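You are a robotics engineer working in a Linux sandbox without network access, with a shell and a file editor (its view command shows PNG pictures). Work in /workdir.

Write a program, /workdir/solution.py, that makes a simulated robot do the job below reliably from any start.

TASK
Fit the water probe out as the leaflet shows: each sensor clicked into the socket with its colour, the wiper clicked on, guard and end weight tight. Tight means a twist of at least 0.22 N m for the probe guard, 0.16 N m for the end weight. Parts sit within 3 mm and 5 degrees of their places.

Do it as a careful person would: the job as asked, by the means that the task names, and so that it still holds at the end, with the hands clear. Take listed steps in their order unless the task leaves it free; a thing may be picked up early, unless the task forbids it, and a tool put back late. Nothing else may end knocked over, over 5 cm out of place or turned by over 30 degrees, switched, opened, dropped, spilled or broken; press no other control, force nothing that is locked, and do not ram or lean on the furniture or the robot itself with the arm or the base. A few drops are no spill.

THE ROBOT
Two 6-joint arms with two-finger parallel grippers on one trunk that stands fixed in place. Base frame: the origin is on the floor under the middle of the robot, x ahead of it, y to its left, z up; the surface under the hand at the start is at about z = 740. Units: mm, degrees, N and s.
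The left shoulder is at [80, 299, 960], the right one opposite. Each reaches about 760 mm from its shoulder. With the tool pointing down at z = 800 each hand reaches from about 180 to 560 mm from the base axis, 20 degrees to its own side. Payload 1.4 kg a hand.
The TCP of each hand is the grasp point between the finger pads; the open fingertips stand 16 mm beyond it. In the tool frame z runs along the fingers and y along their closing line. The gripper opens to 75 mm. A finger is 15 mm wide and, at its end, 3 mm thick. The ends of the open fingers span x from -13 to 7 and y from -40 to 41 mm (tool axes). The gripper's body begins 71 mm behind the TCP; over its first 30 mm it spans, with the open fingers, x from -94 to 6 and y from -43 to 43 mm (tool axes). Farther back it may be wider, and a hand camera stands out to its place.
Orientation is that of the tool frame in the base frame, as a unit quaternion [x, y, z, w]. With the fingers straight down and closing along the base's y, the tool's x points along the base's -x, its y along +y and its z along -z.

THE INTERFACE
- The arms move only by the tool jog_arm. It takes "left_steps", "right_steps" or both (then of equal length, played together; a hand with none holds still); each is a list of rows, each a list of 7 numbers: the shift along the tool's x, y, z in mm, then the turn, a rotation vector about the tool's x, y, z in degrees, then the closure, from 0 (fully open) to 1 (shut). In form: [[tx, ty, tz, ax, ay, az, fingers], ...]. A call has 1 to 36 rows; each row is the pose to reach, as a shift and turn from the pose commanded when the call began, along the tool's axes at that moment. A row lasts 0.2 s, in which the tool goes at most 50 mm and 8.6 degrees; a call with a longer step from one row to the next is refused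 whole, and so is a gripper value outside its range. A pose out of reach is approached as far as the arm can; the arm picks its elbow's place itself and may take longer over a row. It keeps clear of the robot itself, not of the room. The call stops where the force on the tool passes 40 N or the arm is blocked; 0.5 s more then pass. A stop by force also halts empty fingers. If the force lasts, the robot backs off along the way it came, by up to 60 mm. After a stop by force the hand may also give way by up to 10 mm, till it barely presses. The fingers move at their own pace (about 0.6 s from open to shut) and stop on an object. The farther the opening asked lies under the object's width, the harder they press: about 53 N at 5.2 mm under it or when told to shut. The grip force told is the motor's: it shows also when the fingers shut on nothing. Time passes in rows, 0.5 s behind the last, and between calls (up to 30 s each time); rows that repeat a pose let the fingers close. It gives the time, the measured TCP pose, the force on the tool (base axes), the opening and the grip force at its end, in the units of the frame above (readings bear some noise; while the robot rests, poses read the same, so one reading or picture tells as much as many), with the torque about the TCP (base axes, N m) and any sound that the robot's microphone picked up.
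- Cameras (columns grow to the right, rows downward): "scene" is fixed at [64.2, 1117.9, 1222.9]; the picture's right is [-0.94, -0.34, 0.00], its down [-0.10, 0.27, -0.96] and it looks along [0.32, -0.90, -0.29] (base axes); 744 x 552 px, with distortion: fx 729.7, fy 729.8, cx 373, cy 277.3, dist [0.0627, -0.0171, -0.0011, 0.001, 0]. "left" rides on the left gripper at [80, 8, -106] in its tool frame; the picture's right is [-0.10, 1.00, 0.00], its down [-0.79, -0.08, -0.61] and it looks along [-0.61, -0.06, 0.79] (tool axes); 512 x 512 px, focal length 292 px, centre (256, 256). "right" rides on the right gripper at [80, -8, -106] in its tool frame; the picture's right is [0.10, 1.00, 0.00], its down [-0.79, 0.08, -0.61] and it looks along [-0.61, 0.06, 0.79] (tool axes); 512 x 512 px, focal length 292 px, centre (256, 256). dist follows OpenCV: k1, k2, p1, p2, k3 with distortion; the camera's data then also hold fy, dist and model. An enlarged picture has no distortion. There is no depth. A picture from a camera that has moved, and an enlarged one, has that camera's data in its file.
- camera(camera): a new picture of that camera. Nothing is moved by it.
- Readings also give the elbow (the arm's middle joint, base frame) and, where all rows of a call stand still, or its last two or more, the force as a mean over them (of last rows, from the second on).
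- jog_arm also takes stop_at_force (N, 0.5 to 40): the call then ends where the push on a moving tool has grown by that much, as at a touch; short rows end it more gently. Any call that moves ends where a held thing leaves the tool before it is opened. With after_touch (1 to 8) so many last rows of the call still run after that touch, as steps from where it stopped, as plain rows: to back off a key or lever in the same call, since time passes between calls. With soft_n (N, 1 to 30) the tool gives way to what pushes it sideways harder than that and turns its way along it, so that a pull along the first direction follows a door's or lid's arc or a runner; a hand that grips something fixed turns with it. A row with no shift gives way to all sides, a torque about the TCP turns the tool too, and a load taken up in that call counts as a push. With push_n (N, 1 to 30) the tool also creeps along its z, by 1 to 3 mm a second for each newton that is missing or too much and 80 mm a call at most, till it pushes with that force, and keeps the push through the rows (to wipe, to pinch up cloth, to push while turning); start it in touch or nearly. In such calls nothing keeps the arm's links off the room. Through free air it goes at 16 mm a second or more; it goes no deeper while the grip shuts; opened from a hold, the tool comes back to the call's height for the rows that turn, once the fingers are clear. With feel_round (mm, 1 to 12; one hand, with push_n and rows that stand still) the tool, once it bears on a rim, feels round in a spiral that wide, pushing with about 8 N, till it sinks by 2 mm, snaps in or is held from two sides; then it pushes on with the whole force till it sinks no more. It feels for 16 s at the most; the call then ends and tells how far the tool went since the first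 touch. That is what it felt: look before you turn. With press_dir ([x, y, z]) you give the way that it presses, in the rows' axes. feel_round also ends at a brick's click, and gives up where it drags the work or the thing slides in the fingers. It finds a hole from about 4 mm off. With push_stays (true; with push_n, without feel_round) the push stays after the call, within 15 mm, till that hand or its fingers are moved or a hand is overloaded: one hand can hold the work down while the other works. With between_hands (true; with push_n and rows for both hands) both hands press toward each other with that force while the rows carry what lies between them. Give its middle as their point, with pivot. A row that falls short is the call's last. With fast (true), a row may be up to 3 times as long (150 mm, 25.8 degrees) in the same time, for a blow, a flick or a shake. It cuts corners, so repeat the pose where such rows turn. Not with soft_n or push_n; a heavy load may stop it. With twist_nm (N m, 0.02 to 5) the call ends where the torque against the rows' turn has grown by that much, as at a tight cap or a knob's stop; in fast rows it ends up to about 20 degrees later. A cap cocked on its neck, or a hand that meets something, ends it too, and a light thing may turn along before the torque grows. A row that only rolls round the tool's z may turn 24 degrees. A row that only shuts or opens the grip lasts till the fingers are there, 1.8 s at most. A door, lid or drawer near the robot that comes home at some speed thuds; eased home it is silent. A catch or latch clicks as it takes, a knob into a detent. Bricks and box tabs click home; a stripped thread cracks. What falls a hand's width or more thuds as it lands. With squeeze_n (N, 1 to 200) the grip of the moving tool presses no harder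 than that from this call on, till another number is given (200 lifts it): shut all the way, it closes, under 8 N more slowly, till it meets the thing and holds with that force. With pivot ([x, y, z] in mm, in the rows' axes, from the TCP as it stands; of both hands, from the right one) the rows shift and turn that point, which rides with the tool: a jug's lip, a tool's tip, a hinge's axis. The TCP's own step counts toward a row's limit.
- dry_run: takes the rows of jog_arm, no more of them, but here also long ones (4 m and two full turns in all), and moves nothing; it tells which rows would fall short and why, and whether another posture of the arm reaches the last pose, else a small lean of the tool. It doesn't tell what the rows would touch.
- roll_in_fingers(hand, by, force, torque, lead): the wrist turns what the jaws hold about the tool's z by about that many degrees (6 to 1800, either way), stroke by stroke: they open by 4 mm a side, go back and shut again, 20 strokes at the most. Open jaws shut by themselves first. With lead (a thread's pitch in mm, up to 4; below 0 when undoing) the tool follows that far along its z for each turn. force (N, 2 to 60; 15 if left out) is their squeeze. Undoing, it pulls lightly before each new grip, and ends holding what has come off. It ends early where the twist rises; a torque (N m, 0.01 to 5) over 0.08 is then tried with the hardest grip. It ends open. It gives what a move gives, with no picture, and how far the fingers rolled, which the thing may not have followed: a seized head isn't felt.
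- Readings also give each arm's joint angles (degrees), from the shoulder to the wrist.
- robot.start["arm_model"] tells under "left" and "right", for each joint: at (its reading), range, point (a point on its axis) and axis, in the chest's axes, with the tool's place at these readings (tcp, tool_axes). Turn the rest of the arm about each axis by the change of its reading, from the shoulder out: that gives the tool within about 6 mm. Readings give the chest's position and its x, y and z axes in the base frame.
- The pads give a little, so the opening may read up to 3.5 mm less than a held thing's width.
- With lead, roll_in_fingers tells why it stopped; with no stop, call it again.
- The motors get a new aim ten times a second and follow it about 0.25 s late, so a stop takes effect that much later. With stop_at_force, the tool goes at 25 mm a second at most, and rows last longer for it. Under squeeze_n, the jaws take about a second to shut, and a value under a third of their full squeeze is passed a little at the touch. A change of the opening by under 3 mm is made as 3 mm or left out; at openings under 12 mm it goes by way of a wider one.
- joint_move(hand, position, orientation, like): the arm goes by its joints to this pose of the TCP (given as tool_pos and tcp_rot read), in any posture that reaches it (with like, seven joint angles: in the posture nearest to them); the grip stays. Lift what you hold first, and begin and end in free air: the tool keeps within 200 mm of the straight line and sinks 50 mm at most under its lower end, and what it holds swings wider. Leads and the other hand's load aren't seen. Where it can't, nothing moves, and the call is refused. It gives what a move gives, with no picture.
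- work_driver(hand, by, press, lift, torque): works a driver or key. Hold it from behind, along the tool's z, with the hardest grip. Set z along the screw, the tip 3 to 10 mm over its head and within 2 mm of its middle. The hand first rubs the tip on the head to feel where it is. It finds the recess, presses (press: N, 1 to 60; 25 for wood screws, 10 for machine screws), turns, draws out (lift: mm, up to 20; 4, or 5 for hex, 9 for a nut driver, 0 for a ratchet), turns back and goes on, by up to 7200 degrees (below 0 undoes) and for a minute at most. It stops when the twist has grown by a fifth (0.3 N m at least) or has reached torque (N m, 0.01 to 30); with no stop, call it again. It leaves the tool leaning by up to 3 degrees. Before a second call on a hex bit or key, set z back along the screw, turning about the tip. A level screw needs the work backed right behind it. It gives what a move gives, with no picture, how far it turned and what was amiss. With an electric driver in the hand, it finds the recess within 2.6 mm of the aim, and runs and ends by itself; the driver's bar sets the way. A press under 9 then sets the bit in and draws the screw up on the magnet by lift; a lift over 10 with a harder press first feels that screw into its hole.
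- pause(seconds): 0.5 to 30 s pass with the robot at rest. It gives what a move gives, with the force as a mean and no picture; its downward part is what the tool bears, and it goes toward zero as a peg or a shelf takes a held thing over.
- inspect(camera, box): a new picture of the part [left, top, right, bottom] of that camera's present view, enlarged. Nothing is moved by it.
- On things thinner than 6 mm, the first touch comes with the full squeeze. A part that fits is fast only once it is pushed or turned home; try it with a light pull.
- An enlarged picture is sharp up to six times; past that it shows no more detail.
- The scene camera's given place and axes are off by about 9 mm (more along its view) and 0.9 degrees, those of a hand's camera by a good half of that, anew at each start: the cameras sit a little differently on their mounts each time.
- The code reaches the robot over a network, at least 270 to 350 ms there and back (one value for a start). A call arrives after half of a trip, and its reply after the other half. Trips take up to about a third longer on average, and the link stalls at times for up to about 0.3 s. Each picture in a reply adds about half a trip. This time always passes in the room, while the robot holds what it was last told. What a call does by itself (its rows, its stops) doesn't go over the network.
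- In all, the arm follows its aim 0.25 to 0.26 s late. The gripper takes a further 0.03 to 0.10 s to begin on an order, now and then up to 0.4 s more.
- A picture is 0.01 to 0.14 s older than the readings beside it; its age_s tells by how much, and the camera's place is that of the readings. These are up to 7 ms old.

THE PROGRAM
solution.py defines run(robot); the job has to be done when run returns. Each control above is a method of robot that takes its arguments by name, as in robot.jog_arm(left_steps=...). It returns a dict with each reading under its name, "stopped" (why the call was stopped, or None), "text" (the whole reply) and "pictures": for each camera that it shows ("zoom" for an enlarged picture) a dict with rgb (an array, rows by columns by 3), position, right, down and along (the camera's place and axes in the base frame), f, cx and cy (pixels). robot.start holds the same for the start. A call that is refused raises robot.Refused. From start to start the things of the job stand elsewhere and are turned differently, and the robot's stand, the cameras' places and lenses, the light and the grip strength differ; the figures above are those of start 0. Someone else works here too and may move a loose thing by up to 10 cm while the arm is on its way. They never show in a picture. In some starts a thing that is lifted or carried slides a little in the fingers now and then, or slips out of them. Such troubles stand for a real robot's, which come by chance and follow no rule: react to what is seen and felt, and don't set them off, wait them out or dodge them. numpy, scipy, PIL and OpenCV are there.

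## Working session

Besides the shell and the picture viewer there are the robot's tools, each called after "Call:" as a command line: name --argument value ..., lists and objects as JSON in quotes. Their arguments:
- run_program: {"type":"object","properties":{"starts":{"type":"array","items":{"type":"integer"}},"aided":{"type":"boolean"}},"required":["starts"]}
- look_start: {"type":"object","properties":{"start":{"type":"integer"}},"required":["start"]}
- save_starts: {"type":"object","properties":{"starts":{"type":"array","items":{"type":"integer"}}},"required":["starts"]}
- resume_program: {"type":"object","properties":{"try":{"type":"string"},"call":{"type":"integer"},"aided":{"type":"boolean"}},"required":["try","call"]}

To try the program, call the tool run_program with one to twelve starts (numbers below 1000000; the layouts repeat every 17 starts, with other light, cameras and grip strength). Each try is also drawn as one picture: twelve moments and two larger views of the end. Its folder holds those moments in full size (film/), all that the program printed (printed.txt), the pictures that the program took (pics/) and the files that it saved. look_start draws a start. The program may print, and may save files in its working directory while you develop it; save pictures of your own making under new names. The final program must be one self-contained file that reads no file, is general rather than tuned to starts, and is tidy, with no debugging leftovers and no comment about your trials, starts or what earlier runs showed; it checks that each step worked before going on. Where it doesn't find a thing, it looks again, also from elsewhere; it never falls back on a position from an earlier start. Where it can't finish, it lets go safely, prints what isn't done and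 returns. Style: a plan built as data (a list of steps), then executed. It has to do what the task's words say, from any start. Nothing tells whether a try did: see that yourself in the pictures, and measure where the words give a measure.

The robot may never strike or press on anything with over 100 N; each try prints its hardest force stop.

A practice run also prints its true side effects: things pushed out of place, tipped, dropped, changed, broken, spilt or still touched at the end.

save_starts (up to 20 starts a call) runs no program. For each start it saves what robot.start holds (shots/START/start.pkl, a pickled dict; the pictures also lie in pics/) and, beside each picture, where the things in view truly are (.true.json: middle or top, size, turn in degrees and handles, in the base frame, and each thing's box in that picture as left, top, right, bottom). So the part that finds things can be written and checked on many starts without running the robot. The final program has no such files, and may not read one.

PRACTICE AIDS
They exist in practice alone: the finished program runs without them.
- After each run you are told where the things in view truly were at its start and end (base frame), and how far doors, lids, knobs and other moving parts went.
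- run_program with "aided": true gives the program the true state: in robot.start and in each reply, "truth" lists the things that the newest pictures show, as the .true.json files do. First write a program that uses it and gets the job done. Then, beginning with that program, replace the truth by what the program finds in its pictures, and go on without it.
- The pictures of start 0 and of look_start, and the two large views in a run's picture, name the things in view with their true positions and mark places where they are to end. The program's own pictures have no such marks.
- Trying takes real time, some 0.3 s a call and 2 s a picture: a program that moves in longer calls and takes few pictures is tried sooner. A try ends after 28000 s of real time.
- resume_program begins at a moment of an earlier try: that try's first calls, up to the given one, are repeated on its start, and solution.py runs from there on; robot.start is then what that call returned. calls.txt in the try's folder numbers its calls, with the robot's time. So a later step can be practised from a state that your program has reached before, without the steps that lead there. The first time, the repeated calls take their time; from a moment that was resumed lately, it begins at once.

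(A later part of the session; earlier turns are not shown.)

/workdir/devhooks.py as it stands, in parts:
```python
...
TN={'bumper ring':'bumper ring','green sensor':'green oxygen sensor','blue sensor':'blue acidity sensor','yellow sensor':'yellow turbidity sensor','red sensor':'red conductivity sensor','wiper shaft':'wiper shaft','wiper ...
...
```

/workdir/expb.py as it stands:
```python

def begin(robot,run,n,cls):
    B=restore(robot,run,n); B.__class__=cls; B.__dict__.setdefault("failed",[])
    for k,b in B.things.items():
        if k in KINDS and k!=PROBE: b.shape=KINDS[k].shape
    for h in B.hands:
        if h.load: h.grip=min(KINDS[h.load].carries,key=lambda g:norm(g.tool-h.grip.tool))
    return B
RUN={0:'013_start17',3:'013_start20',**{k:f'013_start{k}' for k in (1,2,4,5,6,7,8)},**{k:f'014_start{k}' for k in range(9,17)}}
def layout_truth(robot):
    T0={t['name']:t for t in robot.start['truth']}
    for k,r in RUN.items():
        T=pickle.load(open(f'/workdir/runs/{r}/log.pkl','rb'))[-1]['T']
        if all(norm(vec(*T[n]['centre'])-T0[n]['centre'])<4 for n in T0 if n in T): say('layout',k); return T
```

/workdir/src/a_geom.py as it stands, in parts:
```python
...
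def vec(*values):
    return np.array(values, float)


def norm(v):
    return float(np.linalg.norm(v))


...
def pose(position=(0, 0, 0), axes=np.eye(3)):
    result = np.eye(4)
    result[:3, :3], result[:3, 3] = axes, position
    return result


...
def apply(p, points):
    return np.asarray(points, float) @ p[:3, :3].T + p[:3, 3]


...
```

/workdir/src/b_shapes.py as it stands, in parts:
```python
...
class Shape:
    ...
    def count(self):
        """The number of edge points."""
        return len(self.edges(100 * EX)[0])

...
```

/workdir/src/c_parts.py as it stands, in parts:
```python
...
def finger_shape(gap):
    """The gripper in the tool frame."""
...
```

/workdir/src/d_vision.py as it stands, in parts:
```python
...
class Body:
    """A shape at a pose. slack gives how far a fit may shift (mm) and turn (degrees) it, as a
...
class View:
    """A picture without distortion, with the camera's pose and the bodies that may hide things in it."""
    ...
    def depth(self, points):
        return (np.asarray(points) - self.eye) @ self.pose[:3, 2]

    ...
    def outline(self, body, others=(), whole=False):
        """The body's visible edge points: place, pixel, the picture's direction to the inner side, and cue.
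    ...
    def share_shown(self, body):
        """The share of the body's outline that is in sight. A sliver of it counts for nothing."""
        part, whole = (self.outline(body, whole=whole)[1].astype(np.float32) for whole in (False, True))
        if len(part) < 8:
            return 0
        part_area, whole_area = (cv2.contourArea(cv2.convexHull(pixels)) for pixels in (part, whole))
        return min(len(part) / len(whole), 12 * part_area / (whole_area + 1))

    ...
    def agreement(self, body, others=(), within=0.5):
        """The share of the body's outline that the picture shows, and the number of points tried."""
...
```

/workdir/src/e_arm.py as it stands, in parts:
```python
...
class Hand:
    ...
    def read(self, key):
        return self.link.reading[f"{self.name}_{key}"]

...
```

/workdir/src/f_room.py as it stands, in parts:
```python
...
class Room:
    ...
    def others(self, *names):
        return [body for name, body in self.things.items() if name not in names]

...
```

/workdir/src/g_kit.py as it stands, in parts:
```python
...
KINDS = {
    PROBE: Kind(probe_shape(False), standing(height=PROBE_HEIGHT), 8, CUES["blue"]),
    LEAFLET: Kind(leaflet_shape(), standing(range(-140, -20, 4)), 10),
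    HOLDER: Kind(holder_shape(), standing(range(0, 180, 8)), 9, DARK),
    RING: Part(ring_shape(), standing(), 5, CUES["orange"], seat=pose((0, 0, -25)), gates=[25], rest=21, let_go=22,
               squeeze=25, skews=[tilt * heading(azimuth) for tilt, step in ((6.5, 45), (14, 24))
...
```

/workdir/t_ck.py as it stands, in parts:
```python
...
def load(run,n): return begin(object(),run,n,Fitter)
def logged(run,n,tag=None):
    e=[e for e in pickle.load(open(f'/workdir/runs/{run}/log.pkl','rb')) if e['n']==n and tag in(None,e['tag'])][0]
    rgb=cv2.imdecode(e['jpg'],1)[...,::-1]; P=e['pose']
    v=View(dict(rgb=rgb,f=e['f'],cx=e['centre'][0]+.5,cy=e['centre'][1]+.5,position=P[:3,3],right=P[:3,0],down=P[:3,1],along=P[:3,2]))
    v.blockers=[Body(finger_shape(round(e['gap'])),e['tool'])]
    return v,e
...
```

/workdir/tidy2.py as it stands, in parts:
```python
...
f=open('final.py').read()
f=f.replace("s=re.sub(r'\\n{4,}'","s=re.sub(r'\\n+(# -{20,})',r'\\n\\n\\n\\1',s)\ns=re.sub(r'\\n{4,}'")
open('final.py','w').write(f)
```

```bash
cd /workdir && ls runs/077_start163/dbg | head -100; ls runs/077_start156/dbg | tail -40
```

```text
0009_find.jpg
0011_probe.jpg
0013_probe.jpg
0015_probe.jpg
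0018_probe.jpg
0020_probe.jpg
0025_confirm_holder.jpg
0026_confirm_holder.jpg
0027_confirm_ring.jpg
0028_confirm_guard.jpg
0029_confirm_weight.jpg
0030_confirm_weight.jpg
0031_confirm_leaflet.jpg
0032_confirm_leaflet.jpg
0036_confirm_holder.jpg
0037_confirm_red.jpg
0038_confirm_yellow.jpg
0039_confirm_shaft.jpg
0040_confirm_brush.jpg
0041_confirm_weight.jpg
0042_confirm_leaflet.jpg
0060_confirm_blue.jpg
0061_confirm_green.jpg
0063_look_ring.jpg
0065_look_ring.jpg
0072_load_ring.jpg
0074_load_ring.jpg
0074_probe_ring.jpg
0076_load_ring.jpg
0076_probe_ring.jpg
0078_load_ring.jpg
0078_probe_ring.jpg
0080_load_ring.jpg
0080_probe_ring.jpg
0083_load_ring.jpg
0083_probe_ring.jpg
0086_gauge_ring.jpg
0086_probe_None.jpg
0088_look_green.jpg
0090_look_green.jpg
0097_load_green.jpg
0099_load_green.jpg
0099_probe_green.jpg
0101_load_green.jpg
0101_probe_green.jpg
0103_load_green.jpg
0103_probe_green.jpg
0108_load_green.jpg
0108_probe_green.jpg
0110_probe_green.jpg
0112_probe_green.jpg
0114_probe_green.jpg
0116_probe_green.jpg
0118_probe_green.jpg
0120_probe_green.jpg
0122_probe_green.jpg
0124_probe_green.jpg
0128_gauge_green.jpg
0128_probe_None.jpg
0130_look_yellow.jpg
0132_look_yellow.jpg
0139_load_yellow.jpg
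0141_load_yellow.jpg
0141_probe_yellow.jpg
0143_load_yellow.jpg
0143_probe_yellow.jpg
0145_load_yellow.jpg
0145_probe_yellow.jpg
0147_load_yellow.jpg
0147_probe_yellow.jpg
0149_load_yellow.jpg
0149_probe_yellow.jpg
0151_load_yellow.jpg
0151_probe_yellow.jpg
0157_load_yellow.jpg
0157_probe_yellow.jpg
0159_probe_yellow.jpg
0161_probe_yellow.jpg
0163_probe_yellow.jpg
0167_gauge_yellow.jpg
0167_probe_None.jpg
0169_look_red.jpg
0171_look_red.jpg
0178_load_red.jpg
0180_load_red.jpg
0180_probe_red.jpg
0182_load_red.jpg
0182_probe_red.jpg
0184_load_red.jpg
0184_probe_red.jpg
0189_load_red.jpg
0189_probe_red.jpg
0191_probe_red.jpg
0193_probe_red.jpg
0195_probe_red.jpg
0197_probe_red.jpg
0201_gauge_red.jpg
0201_probe_None.jpg
0203_look_blue.jpg
0205_look_blue.jpg
0751_confirm_guard.jpg
0765_confirm_guard.jpg
0766_confirm_guard.jpg
0767_confirm_guard.jpg
0771_confirm_guard.jpg
0772_confirm_guard.jpg
0809_look_guard.jpg
0813_confirm_holder.jpg
0814_confirm_guard.jpg
0815_confirm_guard.jpg
0816_confirm_weight.jpg
0817_confirm_weight.jpg
0818_confirm_leaflet.jpg
0819_confirm_leaflet.jpg
0823_confirm_guard.jpg
0824_confirm_guard.jpg
0825_confirm_weight.jpg
0826_confirm_weight.jpg
0827_confirm_leaflet.jpg
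0828_confirm_leaflet.jpg
0833_confirm_guard.jpg
0834_confirm_guard.jpg
0835_confirm_guard.jpg
0836_confirm_weight.jpg
0837_confirm_leaflet.jpg
0841_confirm_guard.jpg
0842_confirm_guard.jpg
0843_confirm_guard.jpg
0844_confirm_guard.jpg
0848_confirm_guard.jpg
0853_confirm_guard.jpg
0854_confirm_guard.jpg
0858_confirm_guard.jpg
0869_confirm_guard.jpg
0870_confirm_guard.jpg
0871_confirm_guard.jpg
0875_confirm_guard.jpg
0876_confirm_guard.jpg
0881_confirm_guard.jpg
0917_look_guard.jpg
```

```bash
cd /workdir && ls runs/077_start163/dbg | grep -n confirm_guard; grep -n "confirm" runs/077_start163/printed.txt | grep guard | cut -c1-200; cat mont.py
```

```text
10:0028_confirm_guard.jpg
189:0407_confirm_guard.jpg
190:0408_confirm_guard.jpg
191:0409_confirm_guard.jpg
192:0410_confirm_guard.jpg
198:0419_confirm_guard.jpg
199:0420_confirm_guard.jpg
200:0421_confirm_guard.jpg
201:0422_confirm_guard.jpg
204:0429_confirm_guard.jpg
205:0430_confirm_guard.jpg
206:0431_confirm_guard.jpg
207:0432_confirm_guard.jpg
208:0436_confirm_guard.jpg
209:0437_confirm_guard.jpg
210:0441_confirm_guard.jpg
211:0442_confirm_guard.jpg
212:0443_confirm_guard.jpg
213:0444_confirm_guard.jpg
214:0449_confirm_guard.jpg
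215:0450_confirm_guard.jpg
216:0454_confirm_guard.jpg
217:0455_confirm_guard.jpg
218:0459_confirm_guard.jpg
219:0467_confirm_guard.jpg
220:0468_confirm_guard.jpg
221:0472_confirm_guard.jpg
222:0473_confirm_guard.jpg
223:0474_confirm_guard.jpg
224:0475_confirm_guard.jpg
228:0487_confirm_guard.jpg
229:0488_confirm_guard.jpg
230:0489_confirm_guard.jpg
241:0507_confirm_guard.jpg
242:0508_confirm_guard.jpg
243:0509_confirm_guard.jpg
249:0518_confirm_guard.jpg
250:0519_confirm_guard.jpg
251:0520_confirm_guard.jpg
252:0521_confirm_guard.jpg
255:0528_confirm_guard.jpg
256:0529_confirm_guard.jpg
257:0530_confirm_guard.jpg
258:0531_confirm_guard.jpg
259:0535_confirm_guard.jpg
260:0536_confirm_guard.jpg
261:0540_confirm_guard.jpg
262:0541_confirm_guard.jpg
263:0542_confirm_guard.jpg
264:0543_confirm_guard.jpg
265:0548_confirm_guard.jpg
266:0549_confirm_guard.jpg
267:0553_confirm_guard.jpg
268:0554_confirm_guard.jpg
269:0565_confirm_guard.jpg
270:0566_confirm_guard.jpg
271:0570_confirm_guard.jpg
272:0571_confirm_guard.jpg
273:0572_confirm_guard.jpg
274:0573_confirm_guard.jpg
import sys
from PIL import Image, ImageDraw
def mont(files,out,cols=3,sz=None):
    ims=[Image.open(f).convert('RGB') for f in files]
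    if sz: ims=[i.resize((int(i.width*sz/max(i.size)),int(i.height*sz/max(i.size))),Image.LANCZOS) for i in ims]
    w=max(i.width for i in ims);h=max(i.height for i in ims)
    rows=(len(ims)+cols-1)//cols
    M=Image.new('RGB',(w*cols,h*rows))
    for k,i in enumerate(ims):
        M.paste(i,((k%cols)*w,(k//cols)*h))
        pass
    M.save(out)
if __name__=='__main__':
    out=sys.argv[1];cols=int(sys.argv[2]);sz=int(sys.argv[3])
    mont(sys.argv[4:],out,cols,sz or None)
```

```bash
cd /workdir && grep -n "guard" runs/077_start163/printed.txt | cut -c1-220 | sed -n 1,120p
```

```text
2:Trying again: the probe guard is not where it was.
3:Trying again: the probe guard is not where it was.
4:Trying again: the probe guard is not where it was.
5:The probe guard is tight at 0.52 N m.
```

```bash
cd /workdir && D=runs/077_start163/dbg; python3 mont.py tmp/m.png 3 420 $D/0408_confirm_guard.jpg $D/0488_confirm_guard.jpg $D/0467_confirm_guard.jpg $D/0407_confirm_guard.jpg runs/077_start156/dbg/0573_confirm_guard.jpg runs/077_start156/dbg/0771_confirm_guard.jpg
```

```text
(no output)
```

View /workdir/tmp/m.png

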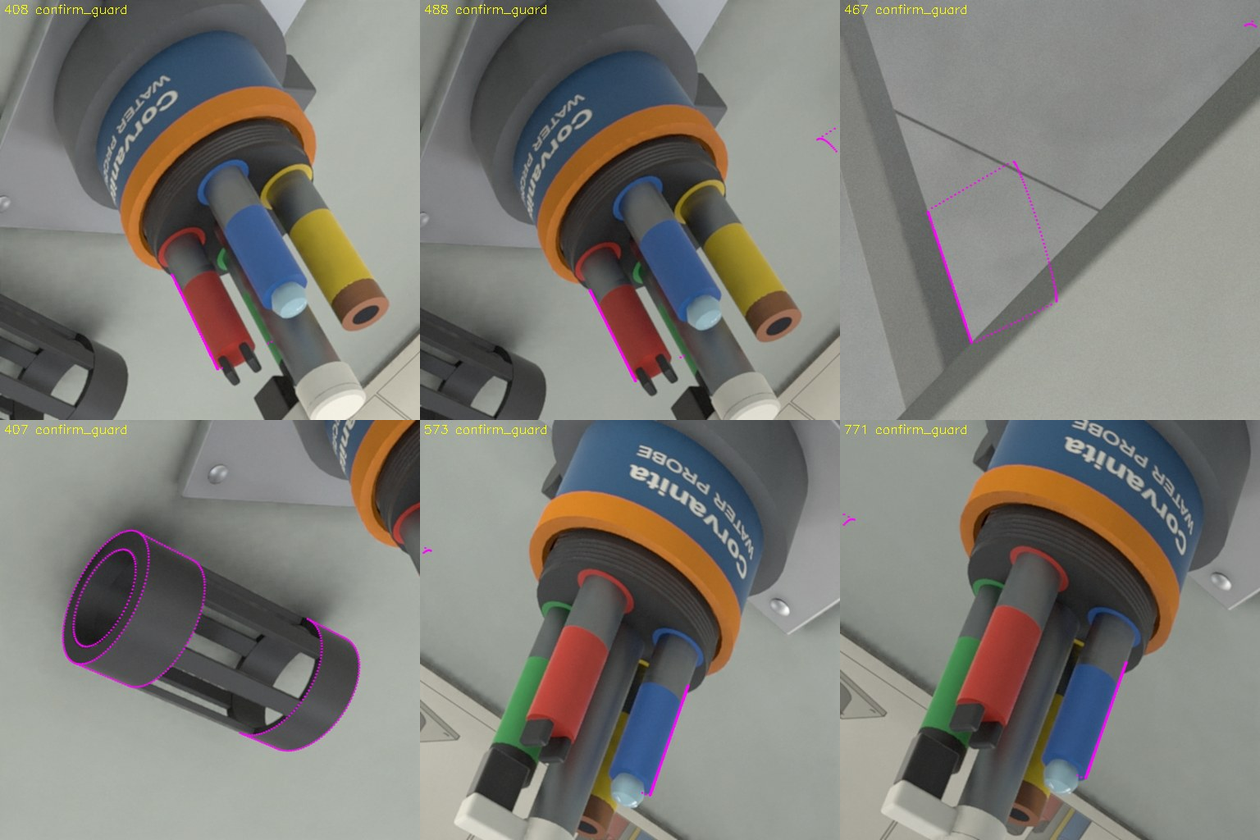

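```bash
cd /workdir && cat src/d_vision.py
```

```text
# ------------------------------------------------------------------ fitting shapes to pictures

class Body:
    """A shape at a pose. slack gives how far a fit may shift (mm) and turn (degrees) it, as a
    6 x 6 covariance in base axes; a body without slack stays where it is."""

    def __init__(self, shape, at, slack=None):
        self.shape, self.pose, self.slack = shape, at.copy(), slack


def slack(shift, turn, axes=np.eye(3)):
    both = np.kron(np.eye(2), axes)
    return both @ np.diag(np.r_[np.ones(3) * shift, np.ones(3) * turn] ** 2) @ both.T


def sample(image, pixels):
    at = pixels.astype(np.float32)
    return cv2.remap(image, at[..., 0], at[..., 1], cv2.INTER_LINEAR, borderMode=cv2.BORDER_REPLICATE)


class View:
    """A picture without distortion, with the camera's pose and the bodies that may hide things in it."""

    def __init__(self, picture):
        self.f, self.centre = picture["f"], vec(picture["cx"], picture["cy"]) - 0.5
        rgb = np.ascontiguousarray(picture["rgb"], np.uint8)
        if picture.get("dist") is not None:
            ideal = np.array([[self.f, 0, self.centre[0]], [0, self.f, self.centre[1]], [0, 0, 1]])
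            real = ideal.copy()
            real[1, 1] = picture.get("fy", self.f)
            rgb = cv2.undistort(rgb, real, vec(*picture["dist"]), None, ideal)
        axes = np.column_stack([picture["right"], picture["down"], picture["along"]])
        self.pose = pose(picture["position"], Rotation.from_matrix(axes).as_matrix())
        self.rgb, self.size = rgb, vec(rgb.shape[1], rgb.shape[0])
        self.tone = np.sqrt(rgb.astype(np.float32) + 4) * 12
        self.blockers, self._blurred = [], {}

    @property
    def eye(self):
        return self.pose[:3, 3]

    def blurred(self, sigma):
        sigma = max(round(sigma * 2) / 2, 0.8)
        if sigma not in self._blurred:
            self._blurred[sigma] = cv2.GaussianBlur(self.tone, (0, 0), sigma)
        return self._blurred[sigma]

    def paint(self, cue):
        """For each pixel, from 0 to 1, whether it has the cue's colour, taking the table's as neutral."""
        tint = self.rgb / np.median(self.rgb[::4, ::4].reshape(-1, 3), axis=0).clip(20)
        level = tint.mean(2)
        if cue is DARK:
            return np.clip((0.78 - level) / 0.2, 0, 1).astype(np.float32)
        chroma = (tint - level[..., None]) / (level[..., None] + 0.15)
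        amount = chroma @ cue
        pure = amount > 0.88 * np.linalg.norm(chroma, axis=2)
        return (pure * np.clip((amount - 0.15) / 0.15, 0, 1)).astype(np.float32)

    def roughness(self, pixels):
        return abs(sample(self.blurred(1), pixels[None]) - sample(self.blurred(2.5), pixels[None]))[0].max(1)

    def is_blank(self, body):
        """Whether the picture shows no edges where the body has none."""
        points = apply(body.pose, np.reshape(body.shape.blank, (-1, 3)))
        points = points[~self.hidden(points, [body])]
        return not len(points) or np.percentile(self.roughness(self.project(points)), 85) < 2.5

    def shows_brass(self, body):
        """Whether what is in sight of the body's brass has that colour in the picture."""
        points, pixels, normal, cues = self.outline(body)
        inner = (pixels + 2.5 * normal * self.f / self.depth(points)[:, None])[cues @ CUES["yellow"] > 0.99]
        return len(inner) < 8 or sample(self.paint(CUES["yellow"]), inner[None]).mean() > 0.3

    def like_table(self, pixels):
        """Whether the picture is even around each pixel, and about as bright as most of it is."""
        rough = np.max([self.roughness(pixels + step) for step in itertools.product((-4, 0, 4), repeat=2)], axis=0)
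        level = sample(self.tone, pixels[None])[0].mean(1) / np.median(self.tone[::4, ::4])
        return (rough < 3) & (abs(level - 1) < 0.15)

    def depth(self, points):
        return (np.asarray(points) - self.eye) @ self.pose[:3, 2]

    def project(self, points):
        local = apply(inv(self.pose), points)
        return self.centre + self.f * local[..., :2] / np.maximum(local[..., 2:], 1)

    def contains(self, pixels, border=3):
        return ((pixels > border) & (pixels < self.size - 1 - border)).all(-1)

    def hidden(self, points, bodies=()):
        hidden = np.zeros(len(points), bool)
        for body in [*self.blockers, *bodies]:
            back = inv(body.pose)
            hidden |= body.shape.hides(apply(back, self.eye), apply(back, points), 0.6)
        return hidden

    def outline(self, body, others=(), whole=False):
        """The body's visible edge points: place, pixel, the picture's direction to the inner side, and cue.
        whole keeps those too that are outside the picture or behind other things."""
        rows, seen = body.shape.edges(apply(inv(body.pose), self.eye))
        rows = rows[seen]
        points, axes = apply(body.pose, rows[:, :3]), body.pose[:3, :3]
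        pixels = self.project(points)
        tangent = self.project(points + 0.1 * rows[:, 3:6] @ axes.T) - pixels
        inner = self.project(points + 0.1 * rows[:, 6:9] @ axes.T) - pixels
        length = np.maximum(np.linalg.norm(tangent, axis=1, keepdims=True), 1e-9)
        normal = tangent[:, ::-1] * [1, -1] / length
        normal *= np.where((normal * inner).sum(1, keepdims=True) < 0, -1, 1)
        depth = self.depth(points)
        keep = (depth > 20) & (length[:, 0] * depth > 0.015 * self.f)
        if not whole:
            keep &= self.contains(pixels) & ~self.hidden(points, [other for other in others if other is not body])
        return points[keep], pixels[keep], normal[keep], rows[keep, 9:]

    def share_shown(self, body):
        """The share of the body's outline that is in sight. A sliver of it counts for nothing."""
        part, whole = (self.outline(body, whole=whole)[1].astype(np.float32) for whole in (False, True))
        if len(part) < 8:
            return 0
        part_area, whole_area = (cv2.contourArea(cv2.convexHull(pixels)) for pixels in (part, whole))
        return min(len(part) / len(whole), 12 * part_area / (whole_area + 1))

    def contrast(self, pixels, normal, cues, reach):
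        """How strong an edge there is at each offset along each normal."""
        step = max(0.5, reach / 12)
        offsets = np.arange(-np.ceil(reach / step) - 2, np.ceil(reach / step) + 3) * step
        sigma = max(step, 0.8)
        grid = pixels[:, None] + offsets[None, :, None] * normal[:, None]
        profile = np.mean([sample(self.blurred(sigma), grid + aside * normal[:, None, ::-1] * [1, -1])
                           for aside in (-2 * sigma, 0, 2 * sigma)], axis=0)
        slope = (profile[:, 2:] - profile[:, :-2]) * (1.25 * np.hypot(sigma, 0.8) / step)
        strength = np.where(cues.any(1)[:, None], np.einsum("nkc,nc->nk", slope, cues).clip(0),
                            np.linalg.norm(slope, axis=2))
        return offsets[1:-1], strength

    def match(self, pixels, normal, cues, reach):
        """The offset of the likeliest edge along each normal, and how far it can be trusted."""
        offsets, strength = self.contrast(pixels, normal, cues, reach)
        before, here, after = strength[:, :-2], strength[:, 1:-1], strength[:, 2:]
        trust = np.where((here > before) & (here >= after), here ** 2 / (here ** 2 + 14 ** 2), 0)
        best = (trust * np.exp(-0.7 * (offsets[1:-1] / reach) ** 2)).argmax(1)
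        pick = np.arange(len(best)), best
        bend = np.minimum(before[pick] - 2 * here[pick] + after[pick], -1e-6)
        fine = np.clip(0.5 * (before[pick] - after[pick]) / bend, -0.5, 0.5)
        return offsets[1:-1][best] + fine * (offsets[1] - offsets[0]), trust[pick]

    def agreement(self, body, others=(), within=0.5):
        """The share of the body's outline that the picture shows, and the number of points tried."""
        points, pixels, normal, cues = self.outline(body, others)
        if len(points) < 8:
            return 0.0, len(points)
        reach = max(1.2, within * self.f / np.median(self.depth(points)))
        offset, trust = self.match(pixels, normal, cues, 1.5 * reach)
        return float(np.mean((abs(offset) < reach) & (trust > 0.2))), len(points)


def nudged(at, change):
    return shifted(turned(at, change[3:], at[:3, 3]), change[:3])


def fit(view, body, reaches):
    """Moves the body, within its slack, till its outline lies on the picture's edges.
    Each round looks for edges within the next reach (mm)."""
    prior, moved = np.linalg.inv(body.slack), np.zeros(6)
    for reach in reaches:
        points, pixels, normal, cues = view.outline(body)
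        if len(points) < 4:
            return
        depth = view.depth(points)
        span = max(2.0, reach * view.f / np.median(depth))
        offsets, trust = view.match(pixels, normal, cues, span)
        slant = -(normal * (pixels - view.centre)).sum(1) / view.f
        pull = np.column_stack([normal, slant]) @ view.pose[:3, :3].T * (view.f / depth)[:, None]
        rows = np.hstack([pull, np.radians(np.cross(points - body.pose[:3, 3], pull))])
        change = np.zeros(6)
        for width in (1.0, 0.6, 0.35, 0.25, 0.2):
            weight = trust / (1 + ((offsets - rows @ change) / (width * span)) ** 2) ** 2 / (0.4 * span) ** 2
            weighted = rows.T * weight
            change = np.linalg.solve(prior + weighted @ rows, weighted @ offsets - prior @ moved)
        moved += change
        body.pose = nudged(body.pose, change)


def slide(view, body, radius, others=()):
    """The sideways shift of the body, within radius (mm), at which its outline suits the picture best."""
    points, pixels, normal, cues = view.outline(body, others)
    if len(points) < 8:
        return np.zeros(3)
    depth = np.median(view.depth(points))
    span = radius * view.f / depth
    step = max(1.0, span / 28)
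    shifts = np.mgrid[-28:29, -28:29].reshape(2, -1).T * span / 28
    some = slice(None, None, 1 + len(points) // 160)
    scores = edge_score(view, pixels[None, some] + shifts[:, None], normal[None, some], cues[some], step).mean(1)
    best = shifts[(scores * np.exp(-0.15 * (shifts ** 2).sum(1) / span ** 2)).argmax()]
    return view.pose[:3, :2] @ best * depth / view.f


def edge_score(view, pixels, normal, cues, sigma):
    """The edge strength, from 0 to 1, for each trial (first axis) under each of its points (second axis)."""
    sigma = max(sigma, 1.0)
    sides = [sample(view.blurred(sigma), pixels + 1.5 * sigma * aside)
             for aside in (normal, -normal, normal[..., ::-1] * [1, -1], normal[..., ::-1] * [-1, 1])]
    across, lengthwise = sides[0] - sides[1], sides[2] - sides[3]
    strength = np.where(cues.any(-1), (across * cues).sum(-1), np.linalg.norm(across, axis=-1))
    strength = (strength - np.linalg.norm(lengthwise, axis=-1)).clip(0)
    return strength / (strength + 12) * view.contains(pixels)


def settle(view, body, radius, others=(), depths=(0,)):
    """Finds the body within radius (mm) of its pose, trying each of the depths. Returns the agreement."""
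    fixed = [Body(other.shape, other.pose) for other in others]
    ray, seen = unit(body.pose[:3, 3] - view.eye), copy.copy(view)
    seen.blockers = view.blockers + fixed
    starts = [shifted(body.pose, depth * ray) for depth in depths]
    starts = [shifted(at, slide(view, Body(body.shape, at), radius, fixed)) for at in starts]
    trials = []
    for at in starts + [body.pose] * (radius < 7):
        trial = Body(body.shape, at, body.slack)
        fit(seen, trial, [r for r in (4, 3, 2.2, 1.5, 1, 0.7, 0.5, 0.4) if r < max(1.6, radius / 3)])
        trials.append((seen.agreement(trial)[0], trial.pose))
    score, body.pose = max(trials, key=lambda trial: trial[0])
    return score


def scan(view, shape, rests, middle, radius, grain, cue=None):
    """Poses with their scores, the likeliest first, of a shape that lies on the table within radius (mm) of middle,
    in one of the rest poses. With a cue, only the outline of the patches of that colour counts."""
    cell = 12 * grain
    steps = np.arange(-np.ceil(radius / cell - 0.5), np.ceil(radius / cell - 0.5) + 1) * cell
    shifts = np.array([(x, y, 0) for x in range(-6, 6) for y in range(-6, 6)]) * grain
    paint = None if cue is None else cv2.GaussianBlur(view.paint(cue), (0, 0), 0.3 * grain * view.f / 500)
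    found = []
    for spot in (vec(middle[0] + x, middle[1] + y, 0) for x in steps for y in steps
                 if np.hypot(x, y) < radius + cell / 2):
        centre = spot + UP * TABLE
        scale = view.f / max(view.depth(centre), 1)
        if view.depth(centre) < 60 or not view.contains(view.project(centre), -cell * scale):
            continue
        for rest in rests:
            at = shifted(rest, spot)
            points, _, normal, cues = view.outline(Body(shape, at), whole=True)
            chosen = np.ones(len(points), bool) if cue is None or cue is DARK else cues @ cue > 0.99
            if cue is DARK:
                beyond = view.eye + 3 * (points - 3 * normal @ view.pose[:3, :2].T - view.eye)
                chosen &= ~shape.hides(apply(inv(at), view.eye), apply(inv(at), beyond), 0)
            chosen = np.flatnonzero(chosen)[::1 + chosen.sum() // 56]
            if len(chosen) < 8 or len(points) < 0.25 * shape.count():
                continue
            trials = view.project(points[chosen] + shifts[:, None])
            if cue is None:
                values = edge_score(view, trials, normal[None, chosen], cues[chosen], 0.5 * grain * scale)
            else:
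                aside = 0.6 * grain * scale * normal[chosen]
                inner = sample(paint, trials + aside) * view.contains(trials)
                if inner.max() < 0.3:
                    break
                values = inner - sample(paint, trials - aside) * view.contains(trials)
            best = values.mean(1).argmax()
            shown = ~view.hidden(points[chosen] + shifts[best])
            found.append((float((values[best] * shown).mean()), shifted(at, shifts[best])))
    tried = []
    for score, at in sorted(found, key=lambda trial: -trial[0]):
        centre = apply(at, shape.skin().mean(0))
        if all(norm(centre - other) > 4 * grain for other in tried):
            tried.append(centre)
            yield score, at
```

```bash
cd /workdir && cat t_ck.py; cat t_sl.py; cat devhooks.py | head -120; cat mk.sh; cat sy.sh
```

```text
"""load a checkpoint offline: B=load('056_start37',384)"""
import glob,sys,os
os.makedirs('/tmp/ckw',exist_ok=True); os.chdir('/tmp/ckw')
src=''.join(open(f).read() for f in sorted(glob.glob('/workdir/src/[a-l]_*.py')))+open('/workdir/devhooks.py').read()+open('/workdir/expb.py').read()
exec(compile(src,'all','exec'),globals())
def load(run,n): return begin(object(),run,n,Fitter)
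def logged(run,n,tag=None):
    e=[e for e in pickle.load(open(f'/workdir/runs/{run}/log.pkl','rb')) if e['n']==n and tag in(None,e['tag'])][0]
    rgb=cv2.imdecode(e['jpg'],1)[...,::-1]; P=e['pose']
    v=View(dict(rgb=rgb,f=e['f'],cx=e['centre'][0]+.5,cy=e['centre'][1]+.5,position=P[:3,3],right=P[:3,0],down=P[:3,1],along=P[:3,2]))
    v.blockers=[Body(finger_shape(round(e['gap'])),e['tool'])]
    return v,e
import json
from PIL import Image
class Replay:
    """robot stub that answers inspect calls from a run's folder"""
    def __init__(s,run,B):
        s.run,s.B=run,B; s.C={c['n']:c for c in pickle.load(open(f'/workdir/runs/{run}/calls.pkl','rb'))}
    def at(s,n):
        s.n=n; k=max(k for k,c in s.C.items() if k<n and 'left_tool_pos' in c['reply']); s.B.link.reading=s.C[k]['reply']; s.B.link.robot=s
    def inspect(s,camera,box):
        F=sorted(glob.glob(f'/workdir/runs/{s.run}/pics/*_zoom.json'),key=lambda f:int(f.split('/')[-1].split('_')[0])); I=[k for k,c in s.C.items() if c['control']=='inspect']; assert len(F)==len(I),(len(F),len(I))
        p=F[I.index(s.n)][:-5]; d=json.load(open(p+'.json')); d['rgb']=np.array(Image.open(p+'.png').convert('RGB')); s.n+=1
        return dict(pictures=dict(zoom=d),text='')
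def wides(run):
    return [(c['n'],c['args']['camera']) for c in pickle.load(open(f'/workdir/runs/{run}/calls.pkl','rb')) if c['control']=='inspect' and c['args']['box']==[0,0,256,256]]
exec(open("/workdir/t_ck.py").read())
import collections
for run in ('074_start131','074_start120','074_start133','072_start112','074_start122'):
    cks=sorted(int(f.split('/')[-1][:-4]) for f in glob.glob(f'/workdir/runs/{run}/ck/*.pkl'))
    L=pickle.load(open(f'/workdir/runs/{run}/log.pkl','rb'))
    for e in L:
        if e['tag'] in('confirm','look') and e['score']>0.55:
            B=load(run,max([c for c in cks if c<e['n']] or cks[:1]))
            rgb=np.zeros_like(cv2.imdecode(e['jpg'],1)); P=e['pose']
            v=View(dict(rgb=rgb,f=e['f'],cx=e['centre'][0]+.5,cy=e['centre'][1]+.5,position=P[:3,3],right=P[:3,0],down=P[:3,1],along=P[:3,2]))
            v.blockers=[Body(finger_shape(round(e['gap'])),e['tool'])]+B.room.others(e['name'])
            b=Body(KINDS[e['name']].shape,e['poses'][0]); old=len(v.outline(b)[0])/len(v.outline(b,whole=True)[0]); new=v.share_shown(b)
            if new<min(old,0.5)-0.01: print(run,e['n'],e['tag'],e['name'],e['score'],round(old,2),round(new,2))

# ---- development hooks (not part of the final program)
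import pickle, os, sys, time as _time, traceback
np.set_printoptions(precision=2,suppress=True,linewidth=220)
_say=open('say.txt','a',buffering=1); LOG=[]; CALLS=[]; _N=[0]; _LAST={}
def say(*a): print(f'[{_N[0]}]',*a,file=_say)
_call0=Link.call
def _call(self,control,**arguments):
    try: r=_call0(self,control,**arguments)
    except Exception as e:
        say('REFUSED',control,e); raise
    _N[0]+=1
    CALLS.append(dict(n=_N[0],control=control,args=arguments,reply={k:v for k,v in r.items() if k not in('pictures','arm_model')},aims=[x.as_read(x.aim) for x in self.hands]))
    if 'truth' in r: _LAST['truth']={t['name']:t for t in r['truth']}
    if control in('jog_arm','pause','joint_move','roll_in_fingers'):
        h=[x for x in self.hands if x.name+'_steps' in arguments or arguments.get('hand')==x.name]
        extra=[l for l in r['text'].split('\n') if not l.startswith(('left_','right_','chest','t:','left joints','right joints'))]
        for x in h[:2] or self.hands[:1]:
            rows=arguments.get(x.name+'_steps'); e=''
            if rows:
                g=x.truly(x.as_read(x.aim)@pose(rows[-1][:3],rotation(rows[-1][3:6]))); e=f"n{len(rows)} err {x.tool[:3,3]-g[:3,3]} {rotvec_of(x.tool@inv(g))}"
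            say(f"  {x.name[0]} t{r['t']} {x.tool[:3,3]} {e} F{r[x.name+'_wrist_force']} T{r[x.name+'_wrist_torque']} gap {x.gap}/{r[x.name+'_finger_force']}",{k:(np.round(v,2).tolist()) for k,v in arguments.items() if not k.endswith('_steps') and k!='hand'} or '',' | '.join(extra))
    return r
Link.call=_call
def dump(tag,view,bodies=(),g=0.7):
    im=(255*(view.rgb/255.)**g).astype(np.uint8)
    cols=[(255,0,255),(0,255,255),(255,255,0),(255,128,0),(0,255,0),(255,255,255),(255,0,0)]
    for k,b in enumerate(bodies):
        for p in view.outline(b,bodies)[1]: cv2.circle(im,(int(p[0]*8+.5),int(p[1]*8+.5)),5,cols[k%7],-1,cv2.LINE_AA,3)
    cv2.putText(im,f'{_N[0]} {tag}',(4,16),0,0.5,(255,255,0),1)
    os.makedirs('dbg',exist_ok=True); cv2.imwrite(f'dbg/{_N[0]:04d}_{tag}.jpg',im[...,::-1],[1,88])
def keep(tag,view,**kw):
    LOG.append(dict(tag=tag,n=_N[0],rgb=view.rgb,pose=view.pose.copy(),f=view.f,centre=view.centre,**kw))
def save_log(): pickle.dump(LOG,open('log.pkl','wb')); pickle.dump(CALLS,open('calls.pkl','wb'))
class _P(pickle.Pickler):
    def persistent_id(self,o):
        if o is _LAST.get('robot'): return 'robot'
        if (isinstance(o,type) or type(o).__name__=='function') and globals().get(o.__name__) is o: return 'g:'+o.__name__
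class _U(pickle.Unpickler):
    def persistent_load(self,p): return _LAST['robot'] if p=='robot' else globals()[p[2:]]
def checkpoint(robot,obj,tag=''):
    _LAST['robot']=robot; os.makedirs('ck',exist_ok=True)
    _P(open(f'ck/{_N[0]}.pkl','wb')).dump(obj); say('CHECKPOINT',_N[0],tag)
def restore(robot,run,n):
    _LAST['robot']=robot; _N[0]=n
    return _U(open(f'/workdir/runs/{run}/ck/{n}.pkl','rb')).load()

TN={'bumper ring':'bumper ring','green sensor':'green oxygen sensor','blue sensor':'blue acidity sensor','yellow sensor':'yellow turbidity sensor','red sensor':'red conductivity sensor','wiper shaft':'wiper shaft','wiper brush':'wiper brush','probe guard':'probe guard','end weight':'end weight','sensor holder':'sensor holder','leaflet':'probe leaflet'}
def from_truth(T):
    out={}
    for n,tn in TN.items():
        if tn not in T: continue
        t=T[tn]; c=vec(*t['centre'])
        if n==GUARD and t['tilt']>45: at=pointing(c-66*heading(t['yaw']),heading(t['yaw']))
        else: at=upright((c[0],c[1],t['foot_top_z'][0]),t['yaw'])
        out[n]=Body(KINDS[n].shape,at)
    return out

def note(tag,view,bodies,hand,name,*a,**kw):
    say(tag,name,*a); dump(tag+'_'+str(name).split()[-1 if name not in SENSORS else 0],view,bodies)
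    ok,j=cv2.imencode('.jpg',view.rgb[...,::-1],[1,95])
    LOG.append(dict(tag=tag,n=_N[0],jpg=j,pose=view.pose.copy(),f=view.f,centre=view.centre,name=name,hand=hand.name,tool=hand.tool,gap=hand.gap,poses=[b.pose.copy() for b in bodies],T=_LAST.get('truth'),score=a[0],**kw))
def rel(h,P):
    r=inv(P)@h.tool@h.held; return np.r_[r[:3,3],np.degrees(r[:2,2])].round(1)
def true_rel(n):
    t=_LAST.get('truth',{}).get(TN[n]); return t and ('T',*map(int,t['centre'][:2]),int(t['foot_top_z'][0]),int(t['yaw']),t['tilt'])
#!/bin/bash
# mk.sh upto exp.py [run call]
cd /workdir; cat src/[a-$1]_*.py devhooks.py expb.py $2 > solution.py
if [ -n "$3" ]; then echo "RESUME=('$3',$4)" >> solution.py; else echo "RESUME=None" >> solution.py; fi
python3 -m py_compile solution.py
#!/bin/bash
# sy.sh run [pattern]: non-motion lines
grep -v '^\[[0-9]*\]   [lr] t' /workdir/runs/$1/say.txt | grep -E "${2:-.}" | cut -c1-${3:-170}
```

```bash
cd /workdir && cat > t_sl2.py <<'E'
exec(open("/workdir/t_ck.py").read())
for run,ns in (('077_start163',(407,408,467,488,487)),('077_start156',(573,771))):
    cks=sorted(int(f.split('/')[-1][:-4]) for f in glob.glob(f'/workdir/runs/{run}/ck/*.pkl'))
    for n in ns:
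        v,e=logged(run,n,'confirm')
        B=load(run,max([c for c in cks if c<n] or cks[:1]))
        v.blockers+=B.room.others(e['name'])
        b=Body(KINDS[e['name']].shape,e['poses'][0])
        part,whole=v.outline(b),v.outline(b,whole=True)
        print(run,n,e['score'],len(part[0]),len(whole[0]),b.shape.count(),round(v.share_shown(b),2),v.agreement(b),b.pose[:3,3],b.pose[:3,2],v.eye, np.linalg.eigvalsh(part[2].T@part[2]/len(part[2])))
E
python3 t_sl2.py; cat src/b_shapes.py | sed -n 1,187p
```

```text
077_start163 407 0.76 456 456 747 1.0 (0.7609649122807017, 456) [562.   224.47 766.09] [-0.92 -0.4   0.01] [ 144.82  261.96 1139.82] [0.44 0.56]
077_start163 408 0.79 178 432 747 0.41 (0.9438202247191011, 178) [538.82 417.36 762.51] [ 0.07 -1.    0.01] [ 144.82  261.96 1139.82] [0.02 0.98]
077_start163 467 0.7 290 432 747 0.67 (0.6931034482758621, 290) [ 403.78 -152.93  759.99] [ 0.23 -0.97  0.01] [ 136.45 -350.76 1142.18] [0.16 0.84]
077_start163 488 0.83 217 451 747 0.48 (0.8617511520737328, 217) [556.17 287.84 759.65] [-0.07  1.   -0.01] [ 141.33  261.51 1141.99] [0.06 0.94]
077_start163 487 0.76 456 456 747 1.0 (0.7543859649122807, 456) [562.93 226.16 767.18] [-0.92 -0.4   0.01] [ 141.33  261.51 1141.99] [0.44 0.56]
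077_start156 573 0.89 218 451 747 0.48 (0.9174311926605505, 218) [646.82  27.9  767.19] [ 0.32 -0.95 -0.01] [ 189.55 -131.95 1122.56] [0.04 0.96]
077_start156 771 0.91 221 450 747 0.49 (0.9230769230769231, 221) [640.23  27.45 773.17] [ 0.33 -0.94 -0.01] [ 186.63 -134.54 1119.21] [0.05 0.95]

# ------------------------------------------------------------------ shapes
# A shape holds the edges that a camera can see of a thing, blank points where it sees none, and the solids
# that hide or block.
# An edge's cue is the colour that its inner side has more of; without a cue any contrast counts.

NO_CUE = np.zeros(3)


class Tube:
    """A cylinder along z, hollow if it has a bore."""

    def __init__(self, radius, low, high, at=(0, 0), bore=0):
        self.radius, self.low, self.high, self.at, self.bore = radius, low, high, vec(*at), bore

    def _span(self, start, step, radius):
        p, d = start[:2] - self.at, step[:, :2]
        a = np.maximum((d * d).sum(1), 1e-9)
        b = d @ p / a
        half = np.sqrt(np.maximum(b * b - (p @ p - radius ** 2) / a, 0))
        return -b - half, -b + half

    def hides(self, eye, points, margin):
        step = points - eye
        dz = np.where(abs(step[:, 2]) < 1e-6, 1e-6, step[:, 2])
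        ends = np.sort([(self.low - margin - eye[2]) / dz, (self.high + margin - eye[2]) / dz], axis=0)
        enter, leave = self._span(eye, step, self.radius + margin)
        enter, leave = np.maximum(np.maximum(enter, ends[0]), 0), np.minimum(np.minimum(leave, ends[1]), 1)
        if not self.bore:
            return enter < leave
        bore_in, bore_out = self._span(eye, step, self.bore - margin)
        return (enter < leave) & ((enter < bore_in) | (leave > bore_out))

    def distance(self, points):
        r = np.linalg.norm(points[:, :2] - self.at, axis=1)
        r = np.maximum(r - self.radius, self.bore - r if self.bore else -np.inf)
        z = np.maximum(self.low - points[:, 2], points[:, 2] - self.high)
        return np.hypot(np.maximum(r, 0), np.maximum(z, 0)) + np.minimum(np.maximum(r, z), 0)

    def skin(self):
        return [vec(*self.at, z) + self.radius * heading(azimuth)
                for z in np.linspace(self.low, self.high, 2 + int((self.high - self.low) / 16))
                for azimuth in range(0, 360, 30 if self.radius > 10 else 90)]


class Hull:
    """The convex hull of some corners."""

    def __init__(self, corners):
        self.corners = np.array(corners, float)
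        self.planes = np.unique(ConvexHull(self.corners).equations.round(6), axis=0)

    def hides(self, eye, points, margin):
        height = self.planes[:, :3] @ eye + self.planes[:, 3] - margin
        rate = (points - eye) @ self.planes[:, :3].T
        rate = np.where(abs(rate) < 1e-9, 1e-9, rate)
        cross = -height / rate
        return np.where(rate < 0, cross, 0).max(1).clip(0) < np.where(rate > 0, cross, 1).min(1).clip(None, 1)

    def distance(self, points):
        return (points @ self.planes[:, :3].T + self.planes[:, 3]).max(1)

    def skin(self):
        return self.corners


def box(xs, ys, zs):
    return Hull([(x, y, z) for x in xs for y in ys for z in zs])


class Shape:
    def __init__(self, spacing=1.5):
        self.spacing, self.solids, self.flanks, self.fixed, self.blank = spacing, [], [], [], []

    def _shares(self, length, fewest):
        count = max(fewest, int(length / self.spacing))
        return (np.arange(count) + 0.5) / count

    def solid(self, solid):
        self.solids.append(solid)
        return self

    def flank(self, radius, low, high, cue=NO_CUE, at=(0, 0)):
        """The two outlines of a cylinder."""
        self.flanks.append((radius, low + (high - low) * self._shares(high - low, 3), vec(*at), cue))
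        return self

    def circle(self, radius, z, cue=NO_CUE, inner=(-1, 0), at=(0, 0), facing=0):
        """inner: the (radial, axial) way to the cue's side; facing: 1 for the near half only, -1 for the far."""
        angle = 2 * np.pi * self._shares(2 * np.pi * radius, 20)
        out = np.column_stack([np.cos(angle), np.sin(angle), 0 * angle])
        self.fixed.append(np.column_stack([vec(*at, z) + radius * out, np.cross(UP, out),
                                           inner[0] * out + inner[1] * UP, 0 * out + cue, facing * out]))
        return self

    def line(self, a, b, cue=NO_CUE, inner=UP, facing=(0, 0, 0)):
        a, b = vec(*a), vec(*b)
        share = self._shares(norm(b - a) / 2, 3)[:, None]
        self.fixed.append(np.hstack([a + share * (b - a), 0 * share + np.r_[unit(b - a), inner, cue, facing]]))
        return self

    def cushion(self, xs, ys, zs, cue=NO_CUE, joined=()):
        """A block with rounded edges, which show only in its outline. joined are the (axis, end) of its faces
        that lie against something else."""
        spans, ways = np.array([xs, ys, zs], float), np.eye(3)
        for k, first, second in itertools.product(range(3), (0, 1), (0, 1)):
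            faces = ((k + 1) % 3, first), ((k + 2) % 3, second)
            if not set(faces) & set(joined):
                corner = sum(spans[axis, end] * ways[axis] for axis, end in faces)
                inward = [(1 - 2 * end) * ways[axis] for axis, end in faces]
                for facing in inward:
                    self.line(*(corner + z * ways[k] for z in spans[k] + (0.8, -0.8)), cue, sum(inward), facing)
        return self.solid(box(xs, ys, zs))

    def rectangle(self, xs, ys, z, cue=NO_CUE, middle=(0, 0, 0)):
        corners = [vec(xs[0], ys[0], z), vec(xs[1], ys[0], z), vec(xs[1], ys[1], z), vec(xs[0], ys[1], z)]
        for a, b in zip(corners, corners[1:] + corners[:1]):
            self.line(a, b, cue, unit(middle - (a + b) / 2))
        return self

    def block(self, xs, ys, zs, cue):
        middle = np.mean([xs, ys, zs], axis=1)
        for x in xs:
            for y in ys:
                self.line((x, y, zs[0]), (x, y, zs[1]), cue, unit(middle - (x, y, middle[2])))
        return self.rectangle(xs, ys, zs[0], cue, middle).rectangle(xs, ys, zs[1], cue, middle).solid(box(xs, ys, zs))

    def hides(self, eye, points, margin):
        hidden = np.zeros(len(points), bool)
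        for solid in self.solids:
            hidden |= solid.hides(eye, points, margin)
        return hidden

    def distance(self, points):
        return np.min([solid.distance(points) for solid in self.solids], axis=0)

    @functools.cache
    def skin(self):
        return np.vstack([solid.skin() for solid in self.solids])

    @functools.cache
    def count(self):
        """The number of edge points."""
        return len(self.edges(100 * EX)[0])

    def edges(self, eye):
        """Rows of point, tangent, way to the inner side and cue, and which of them the eye sees."""
        rows = list(self.fixed)
        for radius, heights, at, cue in self.flanks:
            offset = vec(*(eye[:2] - at), 0)
            spread = np.degrees(np.arccos(min(radius / max(norm(offset), 1e-6), 1)))
            for side in (-spread, spread):
                out = heading(azimuth_of(offset) + side)
                row = np.tile(np.r_[vec(*at, 0) + radius * out, UP, -out, cue, 0, 0, 0], (len(heights), 1))
                row[:, 2] = heights
                rows.append(row)
        rows = np.vstack(rows)
        facing = ((eye - rows[:, :3]) * rows[:, 12:]).sum(1) >= 0
        return rows[:, :12], facing & ~self.hides(eye, rows[:, :3], -0.05)



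class Group(Shape):
    """Shapes that are fixed to each other, each given with its pose."""

    def __init__(self, *members):
        self.members = members

    def hides(self, eye, points, margin):
        return np.any([shape.hides(apply(inv(at), eye), apply(inv(at), points), margin)
                       for shape, at in self.members], axis=0)

    def distance(self, points):
        return np.min([shape.distance(apply(inv(at), points)) for shape, at in self.members], axis=0)

    @functools.cache
    def skin(self):
        return np.vstack([apply(at, shape.skin()) for shape, at in self.members])

    def edges(self, eye):
        parts = []
        for shape, at in self.members:
            rows, seen = shape.edges(apply(inv(at), eye))
            rows, turn = rows[seen], at[:3, :3].T
            parts.append(np.hstack([apply(at, rows[:, :3]), rows[:, 3:6] @ turn, rows[:, 6:9] @ turn, rows[:, 9:]]))
        rows = np.vstack(parts)
        return rows, ~self.hides(eye, rows[:, :3], -0.35)
```

```bash
cd /workdir && cp -r src src_bak13 && cat > t_sl3.py <<'E'
exec(open("/workdir/t_ck.py").read())
def share2(self, body, c=2):
    cell = c * self.f / max(self.depth(body.pose[:3, 3]), 20)
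    part, whole = (len(np.unique((self.outline(body, whole=whole)[1] // cell), axis=0)) for whole in (False, True))
    return part / max(whole, 1)
runs=sorted(f.split('/')[-1] for f in glob.glob('/workdir/runs/07[457]_start*'))
for run in runs:
    cks=sorted(int(f.split('/')[-1][:-4]) for f in glob.glob(f'/workdir/runs/{run}/ck/*.pkl'))
    try: L=pickle.load(open(f'/workdir/runs/{run}/log.pkl','rb'))
    except Exception: continue
    cache={}
    for e in L:
        if e['tag'] in('confirm','look') and e['score']>0.55:
            k=max([c for c in cks if c<e['n']] or cks[:1])
            if k not in cache: cache={k:load(run,k)}
            B=cache[k]
            rgb=np.zeros_like(cv2.imdecode(e['jpg'],1)); P=e['pose']
            v=View(dict(rgb=rgb,f=e['f'],cx=e['centre'][0]+.5,cy=e['centre'][1]+.5,position=P[:3,3],right=P[:3,0],down=P[:3,1],along=P[:3,2]))
            v.blockers=[Body(finger_shape(round(e['gap'])),e['tool'])]+B.room.others(e['name'])
            b=Body(KINDS[e['name']].shape,e['poses'][0]); old=v.share_shown(b); new=share2(v,b)
            t=(e['T'] or {}).get(TN[e['name']]); mid=apply(b.pose,KINDS[e['name']].middle)
            d=None if t is None else round(norm(mid[:2]-vec(*t['centre'][:2])))
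            if min(new,old)<0.55: print(run,e['n'],e['tag'],e['name'],e['score'],'old',round(old,2),'new',round(new,2),'dist',d)
E
timeout 550 python3 t_sl3.py
```

```text
074_start115 497 confirm end weight 0.6 old 0 new 0.0 dist 287
074_start115 529 confirm end weight 0.64 old 0 new 0.0 dist 538
074_start119 54 confirm probe guard 0.87 old 0.49 new 0.45 dist 7
074_start122 39 confirm probe guard 0.9 old 0.52 new 0.48 dist 6
074_start122 423 look probe guard 0.92 old 0.5 new 0.45 dist 8
074_start130 447 look probe guard 0.94 old 0.46 new 0.43 dist 5
074_start130 449 look probe guard 0.93 old 0.47 new 0.43 dist 5
074_start131 370 confirm probe guard 0.69 old 0.37 new 0.35 dist 5
074_start131 394 confirm probe guard 0.72 old 0.41 new 0.37 dist 4
074_start131 405 confirm probe guard 0.89 old 0.06 new 0.17 dist 294
074_start131 479 confirm probe guard 0.69 old 0.37 new 0.35 dist 5
074_start131 504 confirm probe guard 0.7 old 0.39 new 0.36 dist 4
074_start131 515 confirm probe guard 0.88 old 0.0 new 0.15 dist 299
074_start131 577 confirm probe guard 0.57 old 0 new 0.0 dist 374
074_start131 592 confirm probe guard 0.67 old 0.35 new 0.33 dist 5
074_start131 615 confirm probe guard 0.68 old 0.39 new 0.36 dist 5
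074_start131 669 look probe guard 0.96 old 0.49 new 0.43 dist 5
074_start133 37 confirm sensor holder 0.87 old 0.53 new 0.53 dist 1
074_start133 355 look probe guard 0.92 old 0.46 new 0.39 dist 4
075_start125 75 confirm wiper shaft 0.93 old 0.43 new 0.44 dist 79
075_start125 186 confirm yellow sensor 0.89 old 0.18 new 0.16 dist 10
075_start125 188 confirm yellow sensor 0.75 old 0.31 new 0.27 dist 9
075_start125 203 confirm probe guard 0.57 old 0.6 new 0.43 dist 284
075_start125 215 look yellow sensor 0.98 old 0.32 new 0.32 dist 10
075_start125 217 look yellow sensor 0.97 old 0.32 new 0.31 dist 10
075_start128 68 confirm end weight 0.84 old 0.59 new 0.51 dist 4
075_start128 355 look probe guard 0.91 old 0.46 new 0.41 dist 5
075_start128 357 look probe guard 0.9 old 0.55 new 0.49 dist 3
075_start129 30 confirm end weight 0.58 old 0 new 0.0 dist 314
075_start129 36 confirm sensor holder 0.87 old 0.45 new 0.4 dist 11
075_start129 38 confirm yellow sensor 0.97 old 0.55 new 0.54 dist 11
075_start129 367 look probe guard 0.94 old 0.45 new 0.4 dist 9
075_start129 369 look probe guard 0.93 old 0.46 new 0.41 dist 11
075_start134 56 confirm end weight 0.85 old 0.56 new 0.47 dist 6
075_start136 52 confirm probe guard 0.87 old 0.53 new 0.49 dist 6
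075_start139 46 confirm probe guard 0.9 old 0.52 new 0.49 dist 11
075_start139 375 look probe guard 0.95 old 0.48 new 0.45 dist 7
077_start153 55 confirm probe guard 0.8 old 0.53 new 0.49 dist 8
077_start156 39 confirm probe guard 0.94 old 0.53 new 0.48 dist 7
077_start156 357 look probe guard 0.96 old 0.33 new 0.28 dist 6
077_start156 573 confirm probe guard 0.89 old 0.48 new 0.19 dist 1599
077_start156 632 confirm probe guard 0.6 old 0 new 0.0 dist 1552
077_start156 771 confirm probe guard 0.91 old 0.49 new 0.2 dist 1599
077_start163 36 confirm sensor holder 0.92 old 0.48 new 0.44 dist 8
077_start163 408 confirm probe guard 0.79 old 0.41 new 0.16 dist 161
077_start163 418 confirm sensor holder 0.99 old 0.56 new 0.52 dist 7
077_start163 467 confirm probe guard 0.7 old 0.67 new 0.46 dist 421
077_start163 488 confirm probe guard 0.83 old 0.48 new 0.23 dist 165
077_start163 497 confirm sensor holder 1.0 old 0.56 new 0.53 dist 9
077_start163 517 confirm sensor holder 0.97 old 0.56 new 0.52 dist 7
077_start163 549 confirm probe guard 0.61 old 0.32 new 0.3 dist 5
077_start163 565 confirm probe guard 0.71 old 0.66 new 0.47 dist 421
077_start167 105 look bumper ring 1.0 old 0.54 new 0.55 dist 5
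077_start167 416 look probe guard 0.91 old 0.49 new 0.43 dist 3
077_start167 651 confirm end weight 0.57 old 0.35 new 0.22 dist 301
077_start180 37 confirm sensor holder 0.87 old 0.46 new 0.43 dist 9
077_start180 414 look probe guard 0.93 old 0.48 new 0.44 dist 9
077_start180 416 look probe guard 0.94 old 0.47 new 0.43 dist 10
077_start184 42 confirm green sensor 0.63 old 0.34 new 0.31 dist 9
077_start184 395 look probe guard 0.93 old 0.53 new 0.47 dist 4
```

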